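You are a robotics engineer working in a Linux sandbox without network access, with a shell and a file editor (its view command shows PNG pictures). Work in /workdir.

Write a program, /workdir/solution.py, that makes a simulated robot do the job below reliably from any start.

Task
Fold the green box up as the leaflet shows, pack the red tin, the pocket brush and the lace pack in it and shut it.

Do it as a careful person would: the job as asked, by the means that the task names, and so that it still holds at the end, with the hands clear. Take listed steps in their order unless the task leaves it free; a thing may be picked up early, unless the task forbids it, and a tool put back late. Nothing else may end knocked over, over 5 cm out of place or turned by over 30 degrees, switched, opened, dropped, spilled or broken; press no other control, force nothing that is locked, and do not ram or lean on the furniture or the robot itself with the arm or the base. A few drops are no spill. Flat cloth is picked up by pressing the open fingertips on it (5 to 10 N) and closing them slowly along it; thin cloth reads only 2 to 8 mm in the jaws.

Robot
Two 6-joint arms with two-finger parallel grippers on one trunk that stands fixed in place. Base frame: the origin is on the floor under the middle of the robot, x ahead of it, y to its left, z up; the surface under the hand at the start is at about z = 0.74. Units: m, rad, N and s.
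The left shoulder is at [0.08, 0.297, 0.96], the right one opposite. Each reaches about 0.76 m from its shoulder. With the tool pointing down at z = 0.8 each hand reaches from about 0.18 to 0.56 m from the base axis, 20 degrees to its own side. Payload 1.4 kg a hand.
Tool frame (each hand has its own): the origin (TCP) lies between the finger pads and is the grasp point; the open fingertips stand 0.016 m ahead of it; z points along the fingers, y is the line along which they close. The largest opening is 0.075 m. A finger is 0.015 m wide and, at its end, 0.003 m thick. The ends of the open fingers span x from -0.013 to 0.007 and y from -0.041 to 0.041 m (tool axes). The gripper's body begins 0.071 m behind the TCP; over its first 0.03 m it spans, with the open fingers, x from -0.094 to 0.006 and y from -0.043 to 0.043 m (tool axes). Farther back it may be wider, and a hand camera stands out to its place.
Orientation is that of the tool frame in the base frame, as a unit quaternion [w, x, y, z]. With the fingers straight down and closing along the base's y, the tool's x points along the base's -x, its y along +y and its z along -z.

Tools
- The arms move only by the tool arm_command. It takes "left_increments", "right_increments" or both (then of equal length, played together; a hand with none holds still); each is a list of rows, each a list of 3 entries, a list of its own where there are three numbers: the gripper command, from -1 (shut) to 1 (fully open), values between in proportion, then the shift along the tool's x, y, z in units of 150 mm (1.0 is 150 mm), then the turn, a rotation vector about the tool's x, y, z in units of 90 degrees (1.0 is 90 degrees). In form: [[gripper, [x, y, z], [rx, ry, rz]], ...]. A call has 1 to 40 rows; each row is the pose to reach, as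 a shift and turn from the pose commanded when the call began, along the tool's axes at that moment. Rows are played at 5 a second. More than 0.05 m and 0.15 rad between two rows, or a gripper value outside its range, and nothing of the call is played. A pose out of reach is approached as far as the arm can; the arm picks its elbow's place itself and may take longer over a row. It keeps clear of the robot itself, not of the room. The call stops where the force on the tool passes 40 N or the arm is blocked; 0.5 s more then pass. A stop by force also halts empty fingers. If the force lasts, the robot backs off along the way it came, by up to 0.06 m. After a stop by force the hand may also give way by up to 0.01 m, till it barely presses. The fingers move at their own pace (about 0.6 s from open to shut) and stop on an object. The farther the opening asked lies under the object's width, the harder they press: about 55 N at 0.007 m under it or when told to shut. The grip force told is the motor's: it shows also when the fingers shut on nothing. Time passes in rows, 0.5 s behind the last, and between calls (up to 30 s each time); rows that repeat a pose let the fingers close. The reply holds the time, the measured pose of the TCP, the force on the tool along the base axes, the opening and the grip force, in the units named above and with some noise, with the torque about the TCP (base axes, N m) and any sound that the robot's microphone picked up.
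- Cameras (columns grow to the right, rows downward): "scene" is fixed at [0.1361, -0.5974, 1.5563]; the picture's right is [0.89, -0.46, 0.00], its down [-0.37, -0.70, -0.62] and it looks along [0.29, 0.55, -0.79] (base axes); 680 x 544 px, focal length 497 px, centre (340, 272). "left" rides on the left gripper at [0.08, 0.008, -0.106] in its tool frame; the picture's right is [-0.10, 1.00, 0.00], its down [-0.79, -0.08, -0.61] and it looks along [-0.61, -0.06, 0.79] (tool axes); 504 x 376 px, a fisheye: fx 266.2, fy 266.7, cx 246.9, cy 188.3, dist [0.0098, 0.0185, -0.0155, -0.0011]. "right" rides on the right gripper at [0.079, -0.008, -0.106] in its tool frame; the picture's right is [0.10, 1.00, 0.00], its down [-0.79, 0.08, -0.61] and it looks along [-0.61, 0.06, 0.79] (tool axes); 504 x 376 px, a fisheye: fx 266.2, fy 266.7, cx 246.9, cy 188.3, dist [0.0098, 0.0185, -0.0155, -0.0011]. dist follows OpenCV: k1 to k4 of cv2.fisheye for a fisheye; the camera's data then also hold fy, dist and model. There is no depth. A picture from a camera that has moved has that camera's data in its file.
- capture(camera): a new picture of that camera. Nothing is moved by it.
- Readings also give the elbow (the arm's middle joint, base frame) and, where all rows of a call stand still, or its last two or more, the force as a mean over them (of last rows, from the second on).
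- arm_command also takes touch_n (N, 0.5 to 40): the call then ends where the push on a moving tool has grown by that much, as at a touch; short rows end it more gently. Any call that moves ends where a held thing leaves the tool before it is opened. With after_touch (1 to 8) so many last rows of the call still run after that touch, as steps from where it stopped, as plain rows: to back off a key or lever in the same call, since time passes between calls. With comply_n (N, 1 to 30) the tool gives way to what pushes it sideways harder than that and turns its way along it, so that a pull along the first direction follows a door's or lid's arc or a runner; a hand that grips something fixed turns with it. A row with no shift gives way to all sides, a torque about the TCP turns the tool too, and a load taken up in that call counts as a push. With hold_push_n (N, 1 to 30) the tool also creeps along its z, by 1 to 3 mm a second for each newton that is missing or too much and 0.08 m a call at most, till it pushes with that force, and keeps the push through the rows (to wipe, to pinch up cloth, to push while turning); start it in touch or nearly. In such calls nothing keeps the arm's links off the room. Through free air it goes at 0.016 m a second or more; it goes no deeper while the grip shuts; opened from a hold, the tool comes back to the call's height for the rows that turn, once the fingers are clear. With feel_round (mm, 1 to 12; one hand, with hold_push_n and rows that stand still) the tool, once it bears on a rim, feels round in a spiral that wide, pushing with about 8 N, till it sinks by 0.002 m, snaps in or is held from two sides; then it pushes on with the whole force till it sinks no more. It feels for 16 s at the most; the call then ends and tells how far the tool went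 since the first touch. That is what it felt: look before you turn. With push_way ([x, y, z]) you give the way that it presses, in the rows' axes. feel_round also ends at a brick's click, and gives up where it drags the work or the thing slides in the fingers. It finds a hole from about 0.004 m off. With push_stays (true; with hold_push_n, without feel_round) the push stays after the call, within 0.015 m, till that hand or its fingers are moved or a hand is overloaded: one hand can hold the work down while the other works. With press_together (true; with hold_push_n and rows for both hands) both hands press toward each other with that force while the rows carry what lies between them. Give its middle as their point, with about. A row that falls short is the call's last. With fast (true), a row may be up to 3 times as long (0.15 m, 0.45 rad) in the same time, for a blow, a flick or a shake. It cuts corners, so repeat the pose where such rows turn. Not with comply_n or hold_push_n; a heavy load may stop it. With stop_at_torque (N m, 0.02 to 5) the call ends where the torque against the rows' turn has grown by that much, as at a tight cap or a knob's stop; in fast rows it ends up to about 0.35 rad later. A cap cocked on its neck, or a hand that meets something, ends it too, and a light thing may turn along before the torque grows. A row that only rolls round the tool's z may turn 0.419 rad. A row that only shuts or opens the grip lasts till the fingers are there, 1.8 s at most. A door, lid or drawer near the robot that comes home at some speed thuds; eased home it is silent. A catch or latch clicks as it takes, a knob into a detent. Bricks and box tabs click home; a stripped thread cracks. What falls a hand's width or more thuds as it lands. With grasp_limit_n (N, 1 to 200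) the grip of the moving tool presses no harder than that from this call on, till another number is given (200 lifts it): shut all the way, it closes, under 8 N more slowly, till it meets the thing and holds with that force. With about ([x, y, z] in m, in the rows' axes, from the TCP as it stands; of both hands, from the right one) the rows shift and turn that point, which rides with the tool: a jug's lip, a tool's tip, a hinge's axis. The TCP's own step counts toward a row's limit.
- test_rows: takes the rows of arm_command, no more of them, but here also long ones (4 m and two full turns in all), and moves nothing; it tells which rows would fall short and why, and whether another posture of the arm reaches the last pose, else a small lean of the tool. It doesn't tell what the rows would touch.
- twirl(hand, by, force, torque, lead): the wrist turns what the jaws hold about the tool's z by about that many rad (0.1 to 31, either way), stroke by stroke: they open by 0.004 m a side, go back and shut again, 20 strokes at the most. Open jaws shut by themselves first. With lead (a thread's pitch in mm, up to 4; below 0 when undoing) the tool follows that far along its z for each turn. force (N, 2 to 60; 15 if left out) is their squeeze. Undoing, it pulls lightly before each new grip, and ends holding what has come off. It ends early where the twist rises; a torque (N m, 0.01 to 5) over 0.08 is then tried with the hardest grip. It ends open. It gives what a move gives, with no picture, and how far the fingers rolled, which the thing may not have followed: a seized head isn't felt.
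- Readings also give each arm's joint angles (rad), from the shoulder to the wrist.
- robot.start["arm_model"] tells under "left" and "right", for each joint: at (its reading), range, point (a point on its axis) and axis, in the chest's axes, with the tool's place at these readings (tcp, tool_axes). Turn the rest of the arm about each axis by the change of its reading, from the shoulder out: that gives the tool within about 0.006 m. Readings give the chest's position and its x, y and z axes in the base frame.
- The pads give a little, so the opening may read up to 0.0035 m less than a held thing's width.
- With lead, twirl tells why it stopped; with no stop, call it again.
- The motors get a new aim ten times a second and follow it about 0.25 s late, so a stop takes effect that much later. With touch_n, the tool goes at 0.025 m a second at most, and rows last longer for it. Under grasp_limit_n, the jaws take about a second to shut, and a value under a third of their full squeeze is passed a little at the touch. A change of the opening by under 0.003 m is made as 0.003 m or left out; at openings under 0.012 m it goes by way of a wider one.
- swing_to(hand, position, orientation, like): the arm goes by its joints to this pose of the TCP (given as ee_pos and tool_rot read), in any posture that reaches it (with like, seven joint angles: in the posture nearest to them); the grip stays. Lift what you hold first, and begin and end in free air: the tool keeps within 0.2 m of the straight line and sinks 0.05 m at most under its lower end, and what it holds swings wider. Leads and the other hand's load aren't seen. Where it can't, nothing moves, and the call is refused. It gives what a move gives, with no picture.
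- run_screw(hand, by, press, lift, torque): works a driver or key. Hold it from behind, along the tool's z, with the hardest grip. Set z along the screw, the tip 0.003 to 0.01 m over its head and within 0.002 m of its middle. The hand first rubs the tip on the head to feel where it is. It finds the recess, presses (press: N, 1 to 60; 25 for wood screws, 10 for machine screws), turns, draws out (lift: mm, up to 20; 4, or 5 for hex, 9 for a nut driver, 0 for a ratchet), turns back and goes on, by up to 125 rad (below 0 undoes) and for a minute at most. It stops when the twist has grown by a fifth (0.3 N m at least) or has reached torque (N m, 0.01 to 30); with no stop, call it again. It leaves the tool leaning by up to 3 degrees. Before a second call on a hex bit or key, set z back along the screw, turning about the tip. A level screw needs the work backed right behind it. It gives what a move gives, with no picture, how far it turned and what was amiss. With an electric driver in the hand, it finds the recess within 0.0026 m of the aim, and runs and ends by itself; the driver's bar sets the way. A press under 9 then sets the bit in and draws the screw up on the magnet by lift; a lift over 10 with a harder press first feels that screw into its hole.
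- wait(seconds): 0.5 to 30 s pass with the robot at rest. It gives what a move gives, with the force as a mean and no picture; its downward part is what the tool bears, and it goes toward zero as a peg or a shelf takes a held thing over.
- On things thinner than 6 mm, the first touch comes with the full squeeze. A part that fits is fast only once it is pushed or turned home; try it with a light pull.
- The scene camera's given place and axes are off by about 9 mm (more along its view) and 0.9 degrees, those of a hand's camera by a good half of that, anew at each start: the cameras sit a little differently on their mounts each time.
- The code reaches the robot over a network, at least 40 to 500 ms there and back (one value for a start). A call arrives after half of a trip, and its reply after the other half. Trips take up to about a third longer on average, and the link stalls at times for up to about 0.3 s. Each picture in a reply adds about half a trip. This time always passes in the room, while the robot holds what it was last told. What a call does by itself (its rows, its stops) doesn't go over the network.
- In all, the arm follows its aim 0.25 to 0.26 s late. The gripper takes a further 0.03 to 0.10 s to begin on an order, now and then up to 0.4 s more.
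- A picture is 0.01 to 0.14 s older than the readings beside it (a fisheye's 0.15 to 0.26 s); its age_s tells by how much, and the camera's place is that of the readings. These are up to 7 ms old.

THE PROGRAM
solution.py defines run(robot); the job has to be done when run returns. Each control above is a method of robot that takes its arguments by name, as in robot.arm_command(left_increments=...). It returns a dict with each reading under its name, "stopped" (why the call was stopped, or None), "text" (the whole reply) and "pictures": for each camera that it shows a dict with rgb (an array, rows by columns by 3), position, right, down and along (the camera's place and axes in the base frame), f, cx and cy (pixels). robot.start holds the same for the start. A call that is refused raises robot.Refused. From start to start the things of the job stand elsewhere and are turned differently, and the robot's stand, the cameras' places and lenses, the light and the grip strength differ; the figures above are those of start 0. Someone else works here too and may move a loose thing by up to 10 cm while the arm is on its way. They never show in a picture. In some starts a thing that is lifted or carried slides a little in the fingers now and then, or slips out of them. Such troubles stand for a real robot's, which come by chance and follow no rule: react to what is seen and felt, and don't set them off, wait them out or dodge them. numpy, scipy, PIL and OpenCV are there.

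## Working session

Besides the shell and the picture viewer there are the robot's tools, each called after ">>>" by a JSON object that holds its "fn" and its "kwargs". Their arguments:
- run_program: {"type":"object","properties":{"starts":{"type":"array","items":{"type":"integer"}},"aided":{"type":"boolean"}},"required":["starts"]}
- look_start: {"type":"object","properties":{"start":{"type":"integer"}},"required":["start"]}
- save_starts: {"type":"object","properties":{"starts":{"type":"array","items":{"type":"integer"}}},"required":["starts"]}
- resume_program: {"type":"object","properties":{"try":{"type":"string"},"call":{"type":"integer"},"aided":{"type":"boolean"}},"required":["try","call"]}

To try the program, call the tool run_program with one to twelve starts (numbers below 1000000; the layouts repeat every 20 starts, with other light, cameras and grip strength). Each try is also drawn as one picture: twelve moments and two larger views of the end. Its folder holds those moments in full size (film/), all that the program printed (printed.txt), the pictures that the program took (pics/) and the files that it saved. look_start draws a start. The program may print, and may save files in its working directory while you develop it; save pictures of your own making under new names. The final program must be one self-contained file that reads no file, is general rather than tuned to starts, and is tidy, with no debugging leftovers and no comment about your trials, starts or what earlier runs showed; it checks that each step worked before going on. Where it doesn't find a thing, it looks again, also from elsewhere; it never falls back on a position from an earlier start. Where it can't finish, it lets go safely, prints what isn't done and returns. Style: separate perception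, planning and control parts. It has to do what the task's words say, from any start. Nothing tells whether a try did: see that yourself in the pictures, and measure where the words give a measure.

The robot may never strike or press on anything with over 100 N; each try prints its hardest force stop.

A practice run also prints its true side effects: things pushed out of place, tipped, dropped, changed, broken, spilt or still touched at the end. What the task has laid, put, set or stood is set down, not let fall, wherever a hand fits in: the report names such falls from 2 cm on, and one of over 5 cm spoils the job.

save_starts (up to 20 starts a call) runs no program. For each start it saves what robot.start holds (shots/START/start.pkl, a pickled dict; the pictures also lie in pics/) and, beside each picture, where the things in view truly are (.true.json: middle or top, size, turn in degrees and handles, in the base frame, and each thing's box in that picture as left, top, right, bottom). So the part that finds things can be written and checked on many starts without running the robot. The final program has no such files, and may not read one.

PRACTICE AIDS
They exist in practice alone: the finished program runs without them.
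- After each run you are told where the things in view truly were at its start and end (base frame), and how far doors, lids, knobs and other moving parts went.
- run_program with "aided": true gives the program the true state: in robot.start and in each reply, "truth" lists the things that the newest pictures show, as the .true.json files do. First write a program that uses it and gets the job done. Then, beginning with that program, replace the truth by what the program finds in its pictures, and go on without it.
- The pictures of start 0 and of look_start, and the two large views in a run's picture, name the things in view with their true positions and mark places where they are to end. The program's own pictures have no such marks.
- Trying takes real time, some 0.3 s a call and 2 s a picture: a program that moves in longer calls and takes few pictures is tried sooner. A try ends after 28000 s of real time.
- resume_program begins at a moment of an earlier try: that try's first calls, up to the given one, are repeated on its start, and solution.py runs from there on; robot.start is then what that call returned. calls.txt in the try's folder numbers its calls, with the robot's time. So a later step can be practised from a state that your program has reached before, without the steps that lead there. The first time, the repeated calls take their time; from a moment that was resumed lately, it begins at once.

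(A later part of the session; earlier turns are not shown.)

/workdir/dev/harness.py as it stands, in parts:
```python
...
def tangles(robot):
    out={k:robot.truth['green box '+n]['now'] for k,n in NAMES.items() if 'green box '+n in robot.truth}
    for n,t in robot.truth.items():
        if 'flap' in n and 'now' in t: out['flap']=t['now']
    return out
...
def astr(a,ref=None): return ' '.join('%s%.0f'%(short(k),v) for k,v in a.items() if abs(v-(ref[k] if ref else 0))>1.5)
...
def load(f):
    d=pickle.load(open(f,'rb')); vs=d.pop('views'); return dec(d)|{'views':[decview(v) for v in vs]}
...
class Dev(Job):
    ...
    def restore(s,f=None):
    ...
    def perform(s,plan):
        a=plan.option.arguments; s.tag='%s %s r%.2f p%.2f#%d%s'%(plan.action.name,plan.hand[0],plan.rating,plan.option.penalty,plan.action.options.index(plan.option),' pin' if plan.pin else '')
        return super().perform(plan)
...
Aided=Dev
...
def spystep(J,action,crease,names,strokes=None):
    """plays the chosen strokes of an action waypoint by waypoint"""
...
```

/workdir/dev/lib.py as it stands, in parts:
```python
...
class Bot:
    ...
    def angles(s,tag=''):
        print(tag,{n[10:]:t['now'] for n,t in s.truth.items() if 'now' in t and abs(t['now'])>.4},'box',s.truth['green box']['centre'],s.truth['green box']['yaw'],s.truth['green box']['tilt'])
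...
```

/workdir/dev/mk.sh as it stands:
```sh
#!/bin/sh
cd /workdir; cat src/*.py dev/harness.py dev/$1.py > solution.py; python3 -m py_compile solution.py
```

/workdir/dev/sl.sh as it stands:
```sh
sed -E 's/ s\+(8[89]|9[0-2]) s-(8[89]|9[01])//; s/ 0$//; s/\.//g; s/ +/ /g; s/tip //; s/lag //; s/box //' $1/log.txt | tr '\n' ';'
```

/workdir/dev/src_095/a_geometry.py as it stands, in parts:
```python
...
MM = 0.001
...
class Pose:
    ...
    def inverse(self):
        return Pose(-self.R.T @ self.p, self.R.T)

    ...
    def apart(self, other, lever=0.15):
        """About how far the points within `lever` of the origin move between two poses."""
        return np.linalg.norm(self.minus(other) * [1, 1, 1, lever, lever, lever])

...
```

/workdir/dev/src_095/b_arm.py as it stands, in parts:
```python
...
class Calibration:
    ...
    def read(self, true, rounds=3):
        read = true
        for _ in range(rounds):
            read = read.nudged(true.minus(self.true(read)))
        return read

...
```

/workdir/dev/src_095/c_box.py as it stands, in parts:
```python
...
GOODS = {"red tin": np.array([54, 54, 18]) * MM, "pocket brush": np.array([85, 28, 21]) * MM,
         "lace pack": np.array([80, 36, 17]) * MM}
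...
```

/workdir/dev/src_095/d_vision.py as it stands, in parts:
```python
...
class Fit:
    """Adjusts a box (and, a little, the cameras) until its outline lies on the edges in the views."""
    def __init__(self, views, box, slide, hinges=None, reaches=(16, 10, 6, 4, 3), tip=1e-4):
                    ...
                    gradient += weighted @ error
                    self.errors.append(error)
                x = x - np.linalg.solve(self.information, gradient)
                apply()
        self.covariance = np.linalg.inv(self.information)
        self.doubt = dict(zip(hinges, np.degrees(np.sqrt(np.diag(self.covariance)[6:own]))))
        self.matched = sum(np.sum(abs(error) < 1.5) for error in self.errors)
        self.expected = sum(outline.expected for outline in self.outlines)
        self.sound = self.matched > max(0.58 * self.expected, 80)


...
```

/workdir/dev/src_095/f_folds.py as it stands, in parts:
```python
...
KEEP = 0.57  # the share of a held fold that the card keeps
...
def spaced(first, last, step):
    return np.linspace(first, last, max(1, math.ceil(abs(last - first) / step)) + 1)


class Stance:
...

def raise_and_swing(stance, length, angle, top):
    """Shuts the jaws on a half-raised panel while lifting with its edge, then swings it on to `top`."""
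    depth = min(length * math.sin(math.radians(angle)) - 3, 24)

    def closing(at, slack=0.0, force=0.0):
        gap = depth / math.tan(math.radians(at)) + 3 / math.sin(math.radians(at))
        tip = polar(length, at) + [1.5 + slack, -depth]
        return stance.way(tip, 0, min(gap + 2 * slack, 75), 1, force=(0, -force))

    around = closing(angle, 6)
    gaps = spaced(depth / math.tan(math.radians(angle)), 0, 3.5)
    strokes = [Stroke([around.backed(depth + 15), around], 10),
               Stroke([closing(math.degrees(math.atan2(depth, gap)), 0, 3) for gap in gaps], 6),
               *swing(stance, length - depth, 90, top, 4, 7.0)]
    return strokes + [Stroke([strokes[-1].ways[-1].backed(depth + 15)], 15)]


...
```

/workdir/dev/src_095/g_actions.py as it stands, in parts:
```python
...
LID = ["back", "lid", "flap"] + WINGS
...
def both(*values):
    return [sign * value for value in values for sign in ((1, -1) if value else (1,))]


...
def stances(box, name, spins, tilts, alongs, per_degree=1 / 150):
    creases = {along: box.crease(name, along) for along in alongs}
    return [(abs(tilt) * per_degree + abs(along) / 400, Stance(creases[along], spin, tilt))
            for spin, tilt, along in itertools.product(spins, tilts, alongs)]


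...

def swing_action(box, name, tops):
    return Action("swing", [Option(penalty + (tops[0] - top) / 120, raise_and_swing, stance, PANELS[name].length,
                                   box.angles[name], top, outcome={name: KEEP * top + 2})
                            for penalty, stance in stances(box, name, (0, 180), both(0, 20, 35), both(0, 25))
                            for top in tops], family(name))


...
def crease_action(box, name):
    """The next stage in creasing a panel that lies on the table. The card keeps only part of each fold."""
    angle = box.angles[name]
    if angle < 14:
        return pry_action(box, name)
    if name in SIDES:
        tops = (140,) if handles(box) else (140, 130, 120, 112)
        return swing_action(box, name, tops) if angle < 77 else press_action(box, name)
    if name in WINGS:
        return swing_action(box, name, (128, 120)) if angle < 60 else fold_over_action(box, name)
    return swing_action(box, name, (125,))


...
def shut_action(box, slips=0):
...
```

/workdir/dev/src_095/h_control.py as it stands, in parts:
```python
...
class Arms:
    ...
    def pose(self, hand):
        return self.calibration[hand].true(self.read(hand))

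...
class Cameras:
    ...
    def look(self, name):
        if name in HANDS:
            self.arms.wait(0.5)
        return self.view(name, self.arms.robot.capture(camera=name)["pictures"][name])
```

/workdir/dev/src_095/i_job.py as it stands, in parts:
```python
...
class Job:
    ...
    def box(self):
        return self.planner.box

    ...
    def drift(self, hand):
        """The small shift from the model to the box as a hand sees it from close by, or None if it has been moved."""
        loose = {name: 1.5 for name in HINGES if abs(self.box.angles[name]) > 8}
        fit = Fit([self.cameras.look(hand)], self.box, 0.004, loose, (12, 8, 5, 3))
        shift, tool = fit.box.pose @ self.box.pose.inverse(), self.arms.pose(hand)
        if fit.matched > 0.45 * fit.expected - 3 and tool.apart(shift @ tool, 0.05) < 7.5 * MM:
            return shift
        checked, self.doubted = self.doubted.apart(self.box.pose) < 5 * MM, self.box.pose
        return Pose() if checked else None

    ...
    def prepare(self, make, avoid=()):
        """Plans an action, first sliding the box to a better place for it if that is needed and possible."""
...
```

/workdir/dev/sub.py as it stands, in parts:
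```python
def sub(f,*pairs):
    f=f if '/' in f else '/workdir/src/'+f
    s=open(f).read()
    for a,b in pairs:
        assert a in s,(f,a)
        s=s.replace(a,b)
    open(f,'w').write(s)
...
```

```bash
cd /workdir; cat > /tmp/e.py <<'E'
exec(open('dev/sub.py').read())
sub('f_folds.py',
('''def raise_and_swing(stance, length, angle, top):
    """Shuts the jaws on a half-raised panel while lifting with its edge, then swings it on to `top`."""''',
'''def raise_and_swing(stance, length, angle, top, press):
    """Shuts the jaws on a half-raised panel while lifting with its edge, then swings it on to `top`.

    While the panel is low, it rises only by the friction of the inner finger, which bears on it with `press`.
    """'''),
('''    gaps = spaced(depth / math.tan(math.radians(angle)), 0, 3.5)
''','''    rising = np.degrees(np.arctan2(depth, spaced(depth / math.tan(math.radians(angle)), 0, 3.5)))
'''),
('''[closing(math.degrees(math.atan2(depth, gap)), 0, 3) for gap in gaps]''','''[closing(at, 0, np.interp(at, (30, 70), (press, 3))) for at in rising]'''))
sub('g_actions.py',
('def swing_action(box, name, tops):','def swing_action(box, name, tops, press=3):'),
('box.angles[name], top, outcome={name: KEEP * top + 2})\n                            for penalty, stance in stances(box, name, (0, 180), both(0, 20, 35), both(0, 25))','box.angles[name], top, press, outcome={name: KEEP * top + 2})\n                            for penalty, stance in stances(box, name, (0, 180), both(0, 20, 35), both(0, 25))'),
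('swing_action(box, name, tops) if','swing_action(box, name, tops, 9) if'))
E
python3 /tmp/e.py; sh dev/mk.sh r9
python3 - <<'E'
import pickle,numpy as np
np.set_printoptions(precision=1,suppress=True,linewidth=200)
D=pickle.load(open('/tmp/d1a.pkl','rb'))+pickle.load(open('/tmp/d1b.pkl','rb'))
print(len(D))
for f,tag,n,a,b,c,r,m,e in D:
    if m[1]>m[0]+.1 or np.linalg.norm(a)>6.5: print(f[9:],tag[:12],a,b,np.round(m,2).tolist(),e)
E
grep -n "swing" runs/088_start17[256]/log.txt | head -5
```

```text
738
start143/app061.pkl drag r r0.98 [-0.1 -1.9 -0. ] [ 1.3 -1.9 -0. ] [0.85, 0.97, 0.97] 34
start144/app031.pkl drag r r1.00 [ 0.  -0.4 -0. ] [-2.9 -2.6 -0. ] [0.56, 0.68, 0.7] 136
start150/app087.pkl drag r r0.98 [0.  0.5 0. ] [ 2.6  0.3 -0. ] [0.81, 0.94, 0.91] 34
start161/app042.pkl roll l r0.91 [6.6 0.3 0. ] [ 7.2 -0.1  0. ] [0.78, 0.78, 0.78] 105
start167/app012.pkl press r r1.0 [ 3.9 -1.7 -0. ] [ 9.3 -3.  -0. ] [0.54, 0.86, 1.0] 56
start167/app014.pkl press r r1.0 [-0.  -0.8 -0. ] [ 9.   0.7 -0. ] [0.27, 0.89, 0.93] 54
start167/app016.pkl press r r1.0 [-0.1 -0.7 -0. ] [ 9.1  0.6 -0. ] [0.28, 0.87, 0.96] 52
start167/app018.pkl press r r1.0 [ 0.5 -3.8 -0. ] [ 8.8 -2.6  0. ] [0.24, 0.87, 1.0] 55
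start167/app020.pkl press r r1.0 [ 0.6 -4.4 -0. ] [ 9.7 -4.3  0. ] [0.44, 0.98, 0.98] 40
start167/app022.pkl press r r1.0 [ 0.4 -3.3 -0. ] [ 9.  -2.6 -0. ] [0.46, 1.0, 1.0] 39
start167/app024.pkl press r r1.0 [ 0.6 -4.4 -0. ] [10.5 -3.3 -0. ] [0.38, 0.94, 1.0] 54
start171/app081.pkl  ~2 [-3.1 -2.6 -0. ] [-3.7 -2.8 -0. ] [0.85, 0.96, 0.96] 241
start175/app027.pkl drag r r1.00 [-0.1 -2.6  0. ] [-0.7 -3.7 -0. ] [0.59, 0.7, 0.65] 125
runs/088_start172/log.txt:4:91 t180 o5 swing r r1.00 p0.30#7 ~1:  | v4 0.99 at (483,-164,165) d [-9 -1] -0.1
runs/088_start172/log.txt:5:108 t216 o7 swing r r0.99 p0.30#26 ~1:  | v3 0.99 at (490,-166,164) d [-7  0] -0.6
runs/088_start172/log.txt:7:127 t257 o9 swing r r1.00 p0.37#27 ~2: s+62 | v3 1.00 at (502,-167,164) d [-12  -2] 0.1
runs/088_start172/log.txt:11:183 t362 o15 swing r r0.83 p0.00#60 ~1: s-82 | v3 0.94 at (395,-207,196) d [-1 -2] 0.0
runs/088_start172/log.txt:14:252 t484 o21 swing l r1.00 p0.30#26 ~0: s+82 | v5 0.90 at (390,-218,203) d [-3  5] 0.4
```

>>> {"fn": "resume_program", "kwargs": {"try": "088_start168", "call": 92, "aided": true}}

```text
start 168: the program ran to its end; ended at 243 s after 44 calls; force stops 0; side effects: none; picture: runs/096_start168/film.png
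truly, at the start (base frame, m): green box middle [0.483, -0.057, 0.741], turned -165.0 degrees; red tin middle [0.542, 0.251, 0.757], turned -106.0 degrees; green box inside top [0.483, -0.058, 0.743], turned -165.0 degrees; pocket brush middle [0.624, 0.228, 0.758], turned -106.0 degrees; lace pack middle [0.701, 0.205, 0.756], turned -106.0 degrees; green box right front ear middle [0.338, 0.015, 0.741], turned to -0.0 degrees (shut 90.0, open 0.0); green box right side middle [0.367, -0.089, 0.741], turned to -0.0 degrees (shut 90.0, open 0.0); green box right back ear middle [0.395, -0.192, 0.741], turned to 0.0 degrees (shut 90.0, open 0.0); green box front wall middle [0.453, 0.05, 0.741], turned to -0.0 degrees (shut 90.0, open 0.0); green box inner wall middle [0.436, 0.112, 0.741], turned to -0.0 degrees (shut 90.0, open 0.0); green box wall top middle [0.445, 0.081, 0.741], turned to -0.0 degrees (shut 90.0, open 0.0); green box back wall middle [0.512, -0.163, 0.741], turned to -0.0 degrees (shut 90.0, open 0.0); green box right lid wing middle [0.436, -0.298, 0.741], turned to 0.0 degrees (shut 90.0, open 0.0); goods board middle [0.614, 0.23, 0.744], turned -106.0 degrees; green box left front ear middle [0.57, 0.079, 0.741], turned to -0.0 degrees (shut 90.0, open 0.0); green box left side middle [0.599, -0.025, 0.741], turned to 0.0 degrees (shut 90.0, open 0.0)
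truly, at the end (base frame, m): green box middle [0.484, -0.059, 0.742], turned -165.0 degrees; red tin middle [0.542, 0.251, 0.757], turned -106.0 degrees; green box inside top [0.485, -0.061, 0.743], turned -165.0 degrees; pocket brush middle [0.624, 0.228, 0.758], turned -106.0 degrees; lace pack middle [0.701, 0.205, 0.756], turned -106.0 degrees; green box right side middle [0.389, -0.085, 0.77], turned to 76.0 degrees (shut 90.0, open 0.0); green box right front ear middle [0.361, 0.018, 0.77], turned to -0.2 degrees (shut 90.0, open 0.0); green box front wall middle [0.455, 0.048, 0.742], turned to 0.7 degrees (shut 90.0, open 0.0); green box right back ear middle [0.418, -0.189, 0.77], turned to 0.0 degrees (shut 90.0, open 0.0); green box wall top middle [0.446, 0.079, 0.742], turned to 0.0 degrees (shut 90.0, open 0.0); green box inner wall middle [0.438, 0.11, 0.742], turned to 0.0 degrees (shut 90.0, open 0.0); green box back wall middle [0.514, -0.166, 0.742], turned to -0.2 degrees (shut 90.0, open 0.0); green box left side middle [0.601, -0.027, 0.742], turned to 0.0 degrees (shut 90.0, open 0.0); green box left front ear middle [0.572, 0.077, 0.742], turned to 0.6 degrees (shut 90.0, open 0.0); green box right lid wing middle [0.437, -0.3, 0.742], turned to 0.8 degrees (shut 90.0, open 0.0); green box left back ear middle [0.629, -0.131, 0.742], turned to 0.0 degrees (shut 90.0, open 0.0)
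truly, parts that move: green box right front ear turns from 90 (shut) to 0 (open) degrees: -0 at the start, -0.2 to -0 on the way, -0.2 at the end; green box right side turns from 90 (shut) to 0 (open) degrees: -0 at the start, -0 to 129.4 on the way, 76 at the end; green box right back ear turns from 90 (shut) to 0 (open) degrees: 0 at the start, 0 to 0 on the way, 0 at the end; green box front wall turns from 90 (shut) to 0 (open) degrees: -0 at the start, -0 to 0.7 on the way, 0.7 at the end; green box inner wall turns from 90 (shut) to 0 (open) degrees: -0 at the start, -0 to -0 on the way, 0 at the end; green box wall top turns from 90 (shut) to 0 (open) degrees: -0 at the start, -0 to -0 on the way, 0 at the end; green box back wall turns from 90 (shut) to 0 (open) degrees: -0 at the start, -0.2 to -0 on the way, -0.2 at the end; green box right lid wing turns from 90 (shut) to 0 (open) degrees: 0 at the start, 0 to 0.8 on the way, 0.8 at the end
END swing l r1.00 p0.38#105 ~2 s+76
```

```bash
cd /workdir; sh dev/sl.sh runs/096*; cat > /tmp/e.py <<'E'
exec(open('dev/sub.py').read())
sub('d_vision.py',
('''        self.sound = self.matched > max(0.58 * self.expected, 80)
''','''        self.share = self.matched / max(self.expected, 20)
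        self.sound = self.share > 0.58 and self.matched > 80
'''))
sub('i_job.py',
('''        fit = Fit([self.cameras.look(hand)], self.box, 0.004, loose, (12, 8, 5, 3))
        shift, tool = fit.box.pose @ self.box.pose.inverse(), self.arms.pose(hand)
        if fit.matched > 0.45 * fit.expected - 3 and tool.apart(shift @ tool, 0.05) < 7.5 * MM:
''','''        views, tool = [self.cameras.look(hand)], self.arms.pose(hand)
        near, far = Fit(views, self.box, 0.004, loose, (12, 8, 5, 3)), Fit(views, self.box, 0.008, loose, (22, 16, 12, 8, 5, 3))
        fit = far if far.share > max(0.8, near.share + 0.15) else near
        shift = fit.box.pose @ self.box.pose.inverse()
        if fit.matched > 0.45 * fit.expected - 3 and tool.apart(shift @ tool, 0.05) < (14 if fit.share > 0.8 else 7.5) * MM:
'''))
E
python3 /tmp/e.py; echo; grep -n "matched\|expected" src/*.py; tail -12 runs/088_start167/log.txt; grep -h " shut " runs/088_start*/log.txt | cut -c1-150; cat dev/r7.py dev/r6.py | head -20
```

```text
1 [31 8] [0 1] g66/67 Fz1 s+18 [0 0];2 [30 4] [-1 -3] g55/55 Fz6 s+18 [0 0];2 [31 5] [-1 -3] g52/51 Fz9 s+18 [0 0];2 [33 6] [-0 -3] g49/47 Fz7 s+20 [0 0];2 [34 8] [-0 -3] g45/44 Fz8 s+21 [-1 0];2 [35 10] [-0 -3] g41/40 Fz6 s+24 [-1 0];2 [36 12] [-0 -4] g38/36 Fz8 s+25 [-1 0];2 [37 14] [-0 -4] g33/32 Fz7 s+28 [-1 0];2 [37 16] [ 0 -4] g30/28 Fz5 s+31 [-1 0];2 [37 19] [ 1 -5] g27/25 Fz5 s+34 [-1 0];2 [35 24] [ 0 -4] g23/21 Fz4 s+39 [-1 0];2 [33 28] [ 1 -4] g18/17 Fz5 s+45 [-1 0];2 [30 32] [ 3 -5] g16/13 Fz5 s+50 [-1 0];2 [23 39] [ 3 -3] g12/10 Fz1 s+60 [-1 0];2 [15 43] [ 3 -1] g7/6 Fz4 s+72 [-1 1];2 [ 5 45] [ 3 -0] g4/3 Fz2 s+84 [-1 1];3 [-29 33] [-2 -2] g2/0 Fz4 s+129 [-1 1];4 [ 9 44] [-1 -1] g28/28 Fz-0 s+76 [1 2];5 [14 68] [-1 -2] g28/28 Fz-2 s+76 [1 2];
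src/d_vision.py:122:    """Points on the box's edges in one view, matched to what the picture shows.
src/d_vision.py:160:        self.view, self.expected, self.panel = view, len(kept), panel[kept[found]]
src/d_vision.py:243:        self.matched = sum(np.sum(abs(error) < 1.5) for error in self.errors)
src/d_vision.py:244:        self.expected = sum(outline.expected for outline in self.outlines)
src/d_vision.py:245:        self.share = self.matched / max(self.expected, 20)
src/d_vision.py:246:        self.sound = self.share > 0.58 and self.matched > 80
src/d_vision.py:313:        serious = [found for found in rivals if found.matched >= 0.6 * max(rival.matched for rival in rivals)]
src/d_vision.py:315:                   - found.matched - 15 * (found is rivals[0]))
src/d_vision.py:320:    shadings = [Shading(view, max(fits, key=lambda found: found.matched).box) for view in views]
src/d_vision.py:334:        if fit.matched >= 50 and fit.matched > 0.45 * fit.expected:
src/i_job.py:163:        if fit.matched > 0.45 * fit.expected - 3 and tool.apart(shift @ tool, 0.05) < (14 if fit.share > 0.8 else 7.5) * MM:
934 t2039 o87 goods lace pack [-198.1 -295.9   16.5] 0
  transfer pick left 0.68 (0, -24, -8)
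  item drift 3
952 t2083 o90 goods lace pack [ 26.9 -23.4   8.5] 0
953 DONE pack t2085 fr90 ri89 in90 ba40 fl72 s+90 fe+90 be+89 w+93 s-89 fe-90 be-90 w-96
969 t2138 o92 drag r r1.00 p0.00#0 ~2: ba38 | v3 0.79 at (393,-98,185) d [-3 -2] -0.9
  stopped right off its path [-0.6 -0.2 -2.3]
1025 t2246 o95 shut r r1.00 p0.31#49 pin ~5 ~3: ba49 li44 be-88 w-96 | v3 0.85 at (393,-98,185) d [0 0] 0.4
  stopped right off its path [ 1.  -0.9  0. ]
1076 t2342 o98 shut r r1.00 p0.31#49 pin ~5 ~2: w-93 | v3 0.78 at (391,-98,186) d [ 1 -1] 0.1
1133 t2457 o101 shut r r1.00 p0.39#51 pin ~4 ~2: ba86 li100 fl90 be+90 w+90 be-90 w-90 TRUE li92 | v5 0.78 at (391,-95,184) d [ 0 -3] -1.5
1134 DONE shut t2458 fr90 ri93 in86 ba88 li92 fl88 s+90 fe+90 be+90 w+92 s-90 fe-90 be-90 w-92
945 t1927 o92 shut r r0.97 p0.26#41 pin ~4 ~5: ba86 li93 fl90 w+90 w-90 | v5 0.83 at (391,-117,185) d [-2  3] 0.0
946 DONE shut t1928 fr90 ri94 in86 ba88 li91 fl88 s+90 fe+90 be+90 w+92 s-90 fe-90 be-90 w-93
947 t2273 o89 shut r r1.00 p0.26#41 pin ~2 ~3: ba86 li92 fl42 w+90 be-90 w-90 TRUE fl88 | v4 0.82 at (390,-117,186) d [0 0] -0.6
948 DONE shut t2274 fr90 ri94 in85 ba88 li92 fl88 s+90 fe+90 be+90 w+94 s-90 fe-90 be-90 w-93
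984 t2397 o94 shut r r1.00 p0.26#41 pin ~1 ~2: ba86 li93 fl90 w+90 w-90 TRUE w-96 | v5 0.79 at (389,-116,186) d [ 0 -1] -0.2
985 DONE shut t2399 fr90 ri94 in86 ba88 li92 fl88 s+90 fe+90 be+90 w+94 s-90 fe-90 be-90 w-96
1025 t2246 o95 shut r r1.00 p0.31#49 pin ~5 ~3: ba49 li44 be-88 w-96 | v3 0.85 at (393,-98,185) d [0 0] 0.4
1076 t2342 o98 shut r r1.00 p0.31#49 pin ~5 ~2: w-93 | v3 0.78 at (391,-98,186) d [ 1 -1] 0.1
1133 t2457 o101 shut r r1.00 p0.39#51 pin ~4 ~2: ba86 li100 fl90 be+90 w+90 be-90 w-90 TRUE li92 | v5 0.78 at (391,-95,184) d [ 0 -3] -1.5
1134 DONE shut t2458 fr90 ri93 in86 ba88 li92 fl88 s+90 fe+90 be+90 w+92 s-90 fe-90 be-90 w-92
1044 t2242 o103 shut r r1.00 p0.39#51 pin ~2 ~0: ba86 li93 fl90 w+90 w-90 | v5 0.78 at (390,-70,194) d [2 6] 1.0
1045 DONE shut t2243 fr90 ri94 in85 ba88 li92 fl88 s+90 fe+90 be+90 w+93 s-90 fe-90 be-90 w-96
958 t2232 o91 shut r r0.95 p0.31#49 pin ~1 ~3: ba86 li90 fl94 be+90 w+90 w-90 TRUE li94 fl86 | v5 0.78 at (388,-111,195) d [ 1 10] 0.2
959 DONE shut t2234 fr90 ri92 in87 ba88 li94 fl86 s+90 fe+90 be+90 w+91 s-91 fe-90 be-90 w-96
907 t2104 o85 shut r r0.86 p0.31#49 pin ~4 ~3: ba86 li93 fl90 be+90 w+90 w-90 | v5 0.72 at (390,-94,185) d [ 1 -4] -0.9
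908 DONE shut t2106 fr90 ri94 in85 ba88 li94 fl85 s+90 fe+90 be+90 w+92 s-90 fe-90 be-90 w-93
922 t2359 o85 shut r r1.00 p0.26#41 pin ~3 ~2: ba86 li90 fl91 be+90 w+90 w-90 TRUE w-96 | v5 0.76 at (388,-99,185) d [2 0] -0.3
923 DONE shut t2361 fr90 ri94 in85 ba88 li92 fl88 s+90 fe+90 be+90 w+96 s-91 fe-90 be-90 w-96
def run(robot):
    J=Aided(robot); J.restore(); spyroll(J,('flatten',)); J.station=FRONT_STATION
    J.attempt(J.prepare(flatten_action), FRONT, J.box)
    print(astr(tangles(J.robot)))
    J.attempt(J.prepare(roll_action), FRONT, J.box.folded(dict.fromkeys(FRONT, 90))); print('END',astr(tangles(J.robot)),J.arms.clicks)
def spyroll(J):
    play=J.arms.play; move=J.arms.move; state={'on':None}
    perform=J.perform
    def pf(plan):
        state['on']=plan.hand if plan.action.name in('roll',) else None; state['n']=0; state['box']=J.box; state['t0']=J.true_pose()
        try: return perform(plan)
        finally: state['on']=None
    J.perform=pf
    def mv(ways,speed=42,**o):
        r=move(ways,speed,**o); h=state['on']
        if h and h in ways and speed<20:
            state['n']+=1
            J.cameras.look('scene'); A=J.arms; I=state['box'].crease('front').inverse(); t=tangles(J.robot)
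            T=A.pose(h); W=A.way[h]; s=-np.sign((I.R@T.R[:,1])[0]); o_=np.array([-1,s*A.gap(h)*500,16])*MM
            d=state['t0'].inverse()@J.true_pose()
```

```bash
cd /workdir; cat > dev/r10.py <<'E'
def run(robot):
    J=Aided(robot); J.restore(); spystep(J,'shut','back',LID,())
    for name in GOODS: J.planner.slabs.pop(name, None)
    J.perform(J.prepare(lambda b:shut_action(b))); J.cameras.look('scene'); print('END',J.tag,astr(tangles(J.robot)))
E
sh dev/mk.sh r10
```

```text
(no output)
```

>>> {"fn": "resume_program", "kwargs": {"try": "088_start167", "call": 969, "aided": true}}

```text
start 167: the program ran to its end; ended at 2232 s after 80 calls; force stops 0; side effects: none; picture: runs/097_start167/film.png
truly, at the start (base frame, m): green box middle [0.417, -0.069, 0.741], turned 163.0 degrees; red tin middle [0.513, 0.316, 0.757], turned -138.0 degrees; green box inside top [0.416, -0.071, 0.743], turned 163.0 degrees; pocket brush middle [0.57, 0.253, 0.758], turned -138.0 degrees; lace pack middle [0.623, 0.193, 0.756], turned -138.0 degrees; green box right side middle [0.301, -0.034, 0.741], turned to -0.0 degrees (shut 90.0, open 0.0); green box right back ear middle [0.27, -0.137, 0.741], turned to 0.0 degrees (shut 90.0, open 0.0); green box back wall middle [0.385, -0.175, 0.741], turned to -0.0 degrees (shut 90.0, open 0.0); green box right front ear middle [0.332, 0.069, 0.741], turned to -0.0 degrees (shut 90.0, open 0.0); green box right lid wing middle [0.249, -0.248, 0.741], turned to 0.0 degrees (shut 90.0, open 0.0); green box front wall middle [0.449, 0.037, 0.741], turned to -0.0 degrees (shut 90.0, open 0.0); green box lid middle [0.355, -0.276, 0.741], turned to 0.0 degrees (shut 90.0, open 0.0); green box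 left side middle [0.532, -0.104, 0.741], turned to 0.0 degrees (shut 90.0, open 0.0); green box left back ear middle [0.501, -0.207, 0.741], turned to 0.0 degrees (shut 90.0, open 0.0); green box wall top middle [0.458, 0.068, 0.741], turned to -0.0 degrees (shut 90.0, open 0.0); green box inner wall middle [0.467, 0.099, 0.741], turned to -0.0 degrees (shut 90.0, open 0.0)
truly, at the end (base frame, m): green box middle [0.41, -0.087, 0.741], turned -174.0 degrees; green box wall top middle [0.401, -0.009, 0.8], turned to 89.8 degrees (shut 90.0, open 0.0); green box front wall middle [0.401, -0.006, 0.771], turned to 89.5 degrees (shut 90.0, open 0.0); green box lid flap middle [0.402, -0.017, 0.777], turned to 88.2 degrees (shut 90.0, open 0.0); green box inner wall middle [0.402, -0.013, 0.771], turned to 89.5 degrees (shut 90.0, open 0.0); green box left lid wing middle [0.495, -0.081, 0.778], turned to 95.0 degrees (shut 90.0, open 0.0); green box lid middle [0.411, -0.094, 0.8], turned to 91.5 degrees (shut 90.0, open 0.0); green box left side middle [0.501, -0.077, 0.771], turned to 89.2 degrees (shut 90.0, open 0.0); green box right lid wing middle [0.325, -0.1, 0.778], turned to 93.1 degrees (shut 90.0, open 0.0); green box right side middle [0.319, -0.097, 0.771], turned to 90.1 degrees (shut 90.0, open 0.0); green box left back ear middle [0.481, -0.158, 0.771], turned to 89.5 degrees (shut 90.0, open 0.0); green box right back ear middle [0.357, -0.172, 0.77], turned to 89.5 degrees (shut 90.0, open 0.0); green box back wall middle [0.419, -0.169, 0.771], turned to 87.8 degrees (shut 90.0, open 0.0); goods board middle [0.563, 0.26, 0.744], turned -138.0 degrees; leaflet middle [0.732, -0.155, 0.873], turned -97.0 degrees
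truly, parts that move: green box right side turns from 90 (shut) to 0 (open) degrees: -0 at the start, -0 to 149.3 on the way, 90.1 at the end; green box right back ear turns from 90 (shut) to 0 (open) degrees: 0 at the start, -32.4 to 151.4 on the way, 89.5 at the end; green box back wall turns from 90 (shut) to 0 (open) degrees: -0 at the start, -0.2 to 90.4 on the way, 87.8 at the end; green box right front ear turns from 90 (shut) to 0 (open) degrees: -0 at the start, -32 to 151 on the way, 89.6 at the end; green box right lid wing turns from 90 (shut) to 0 (open) degrees: 0 at the start, 0 to 156.7 on the way, 93.1 at the end; green box front wall turns from 90 (shut) to 0 (open) degrees: -0 at the start, -1.8 to 91 on the way, 89.5 at the end; green box lid turns from 90 (shut) to 0 (open) degrees: 0 at the start, -0.5 to 91.5 on the way, 91.5 at the end; green box left side turns from 90 (shut) to 0 (open) degrees: 0 at the start, 0 to 145.2 on the way, 89.2 at the end
nearest ck /workdir/ck/2138.2_0.049_0.537_0.992_0.426_-0.047_0.927.pkl
END shut r r1.00 p0.31#49 pin ~5 ~2 fr90 ri90 in90 ba88 li92 fl88 s+90 fe+90 be+90 w+93 s-89 fe-90 be-90 w-95
```

```bash
cd /workdir; sh dev/sl.sh runs/097*
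```

```text
1 [154 83] [0 1] g0/0 Fz1 ba39 li-0 fl72 w+93 w-96 [0 0];2 [136 92] [-6 2] g0/0 Fz-2 ba40 li-0 fl72 w+93 w-96 [0 0];3 [116 117] [-3 2] g0/0 Fz-2 ba49 li0 fl72 w+93 w-96 [0 0];4 [ 92 135] [-1 0] g0/0 Fz-0 ba56 li1 fl72 w+93 w-96 [0 0];5 [ 74 146] [ 2 -2] g0/0 Fz-1 ba63 li2 fl72 w+93 w-96 [0 0];6 [ 50 156] [ 1 -1] g0/0 Fz-0 ba72 li3 fl72 w+93 w-96 [0 0];7 [ 24 161] [-0 -2] g0/0 Fz1 ba81 li4 fl72 w+93 w-96 [0 0];8 [ 1 163] [ 2 -2] g0/0 Fz-1 ba88 li5 fl72 w+93 w-96 [0 0];9 [-23 161] [ 3 -1] g0/0 Fz0 ba90 li15 fl72 w+93 w-96 [0 0];10 [-40 159] [-0 0] g0/0 Fz-0 ba90 li24 fl72 w+93 w-96 [0 0];11 [-50 154] [2 1] g0/0 Fz1 ba90 li30 fl72 w+93 w-96 [0 0];12 [-63 145] [ 1 -0] g0/0 Fz3 ba90 li38 fl72 w+93 w-96 [0 0];13 [-74 136] [ 1 -0] g0/0 Fz2 ba90 li46 fl72 w+93 w-96 [0 0];14 [-84 123] [-0 -2] g0/0 Fz2 ba90 li55 fl72 w+93 w-96 [0 0];15 [-112 142] [ 1 -5] g72/72 Fz1 ba90 li58 fl72 w+93 w-96 [0 0];16 [-125 136] [-2 4] g72/72 Fz-0 ba90 li58 fl72 w+93 w-96 [0 0];17 [-131 118] [-5 3] g66/66 Fz0 ba90 li61 fl72 w+93 w-96 [0 0];18 [-108 104] [17 -7] g64/62 Fz1 ba85 li67 fl104 w+93 w-96 [0 0];19 [-109 105] [14 -4] g58/58 Fz2 ba85 li67 fl109 w+93 w-96 [0 0];20 [-113 104] [ 7 -4] g51/53 Fz0 ba87 li66 fl114 w+93 w-96 [0 0];21 [-115 107] [ 2 -1] g46/48 Fz0 ba89 li64 fl117 w+93 w-96 [0 0];22 [-117 106] [ 1 -1] g46/48 Fz2 ba89 li65 fl116 w+93 w-96 [0 0];23 [-116 106] [ 1 -1] g46/48 Fz1 ba89 li65 fl116 w+93 w-96 [0 0];24 [-115 107] [ 3 -1] g46/48 Fz0 ba89 li65 fl115 w+93 w-96 [0 0];25 [-116 107] [ 1 -0] g46/48 Fz2 ba89 li64 fl115 w+93 w-96 [0 0];26 [-116 107] [ 1 -1] g46/48 Fz0 ba89 li64 fl115 w+93 w-96 [0 0];27 [-116 107] [ 1 -0] g46/48 Fz1 ba89 li64 fl115 w+93 w-96 [0 0];28 [-120 100] [ 0 -0] g46/48 Fz1 ba90 li66 fl114 w+93 w-96 [0 0];29 [-124 93] [-1 1] g46/48 Fz1 ba90 li70 fl113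 w+93 w-96 [0 0];30 [-126 85] [-1 1] g46/48 Fz2 ba87 li78 fl104 w+93 w-96 [0 0];31 [-127 76] [-1 1] g46/48 Fz2 ba87 li81 fl103 w+93 w-95 [0 0];32 [-129 66] [ 6 -7] g53/54 Fz0 ba88 li91 fl88 w+93 w-95 [-1 1];33 [-134 62] [ 8 -0] g50/51 Fz15 ba88 li92 fl88 w+93 w-95 [-1 1];34 [-140 198] [ 2 -4] g50/51 Fz-2 ba88 li92 fl88 w+93 w-95 [-1 0];
```

```bash
cd /workdir; cp -r src dev/src_098; sh dev/mk.sh x1; df -h /workdir | tail -1
```

```text
/dev/vda        252G  8.0G   74G  10% /
```

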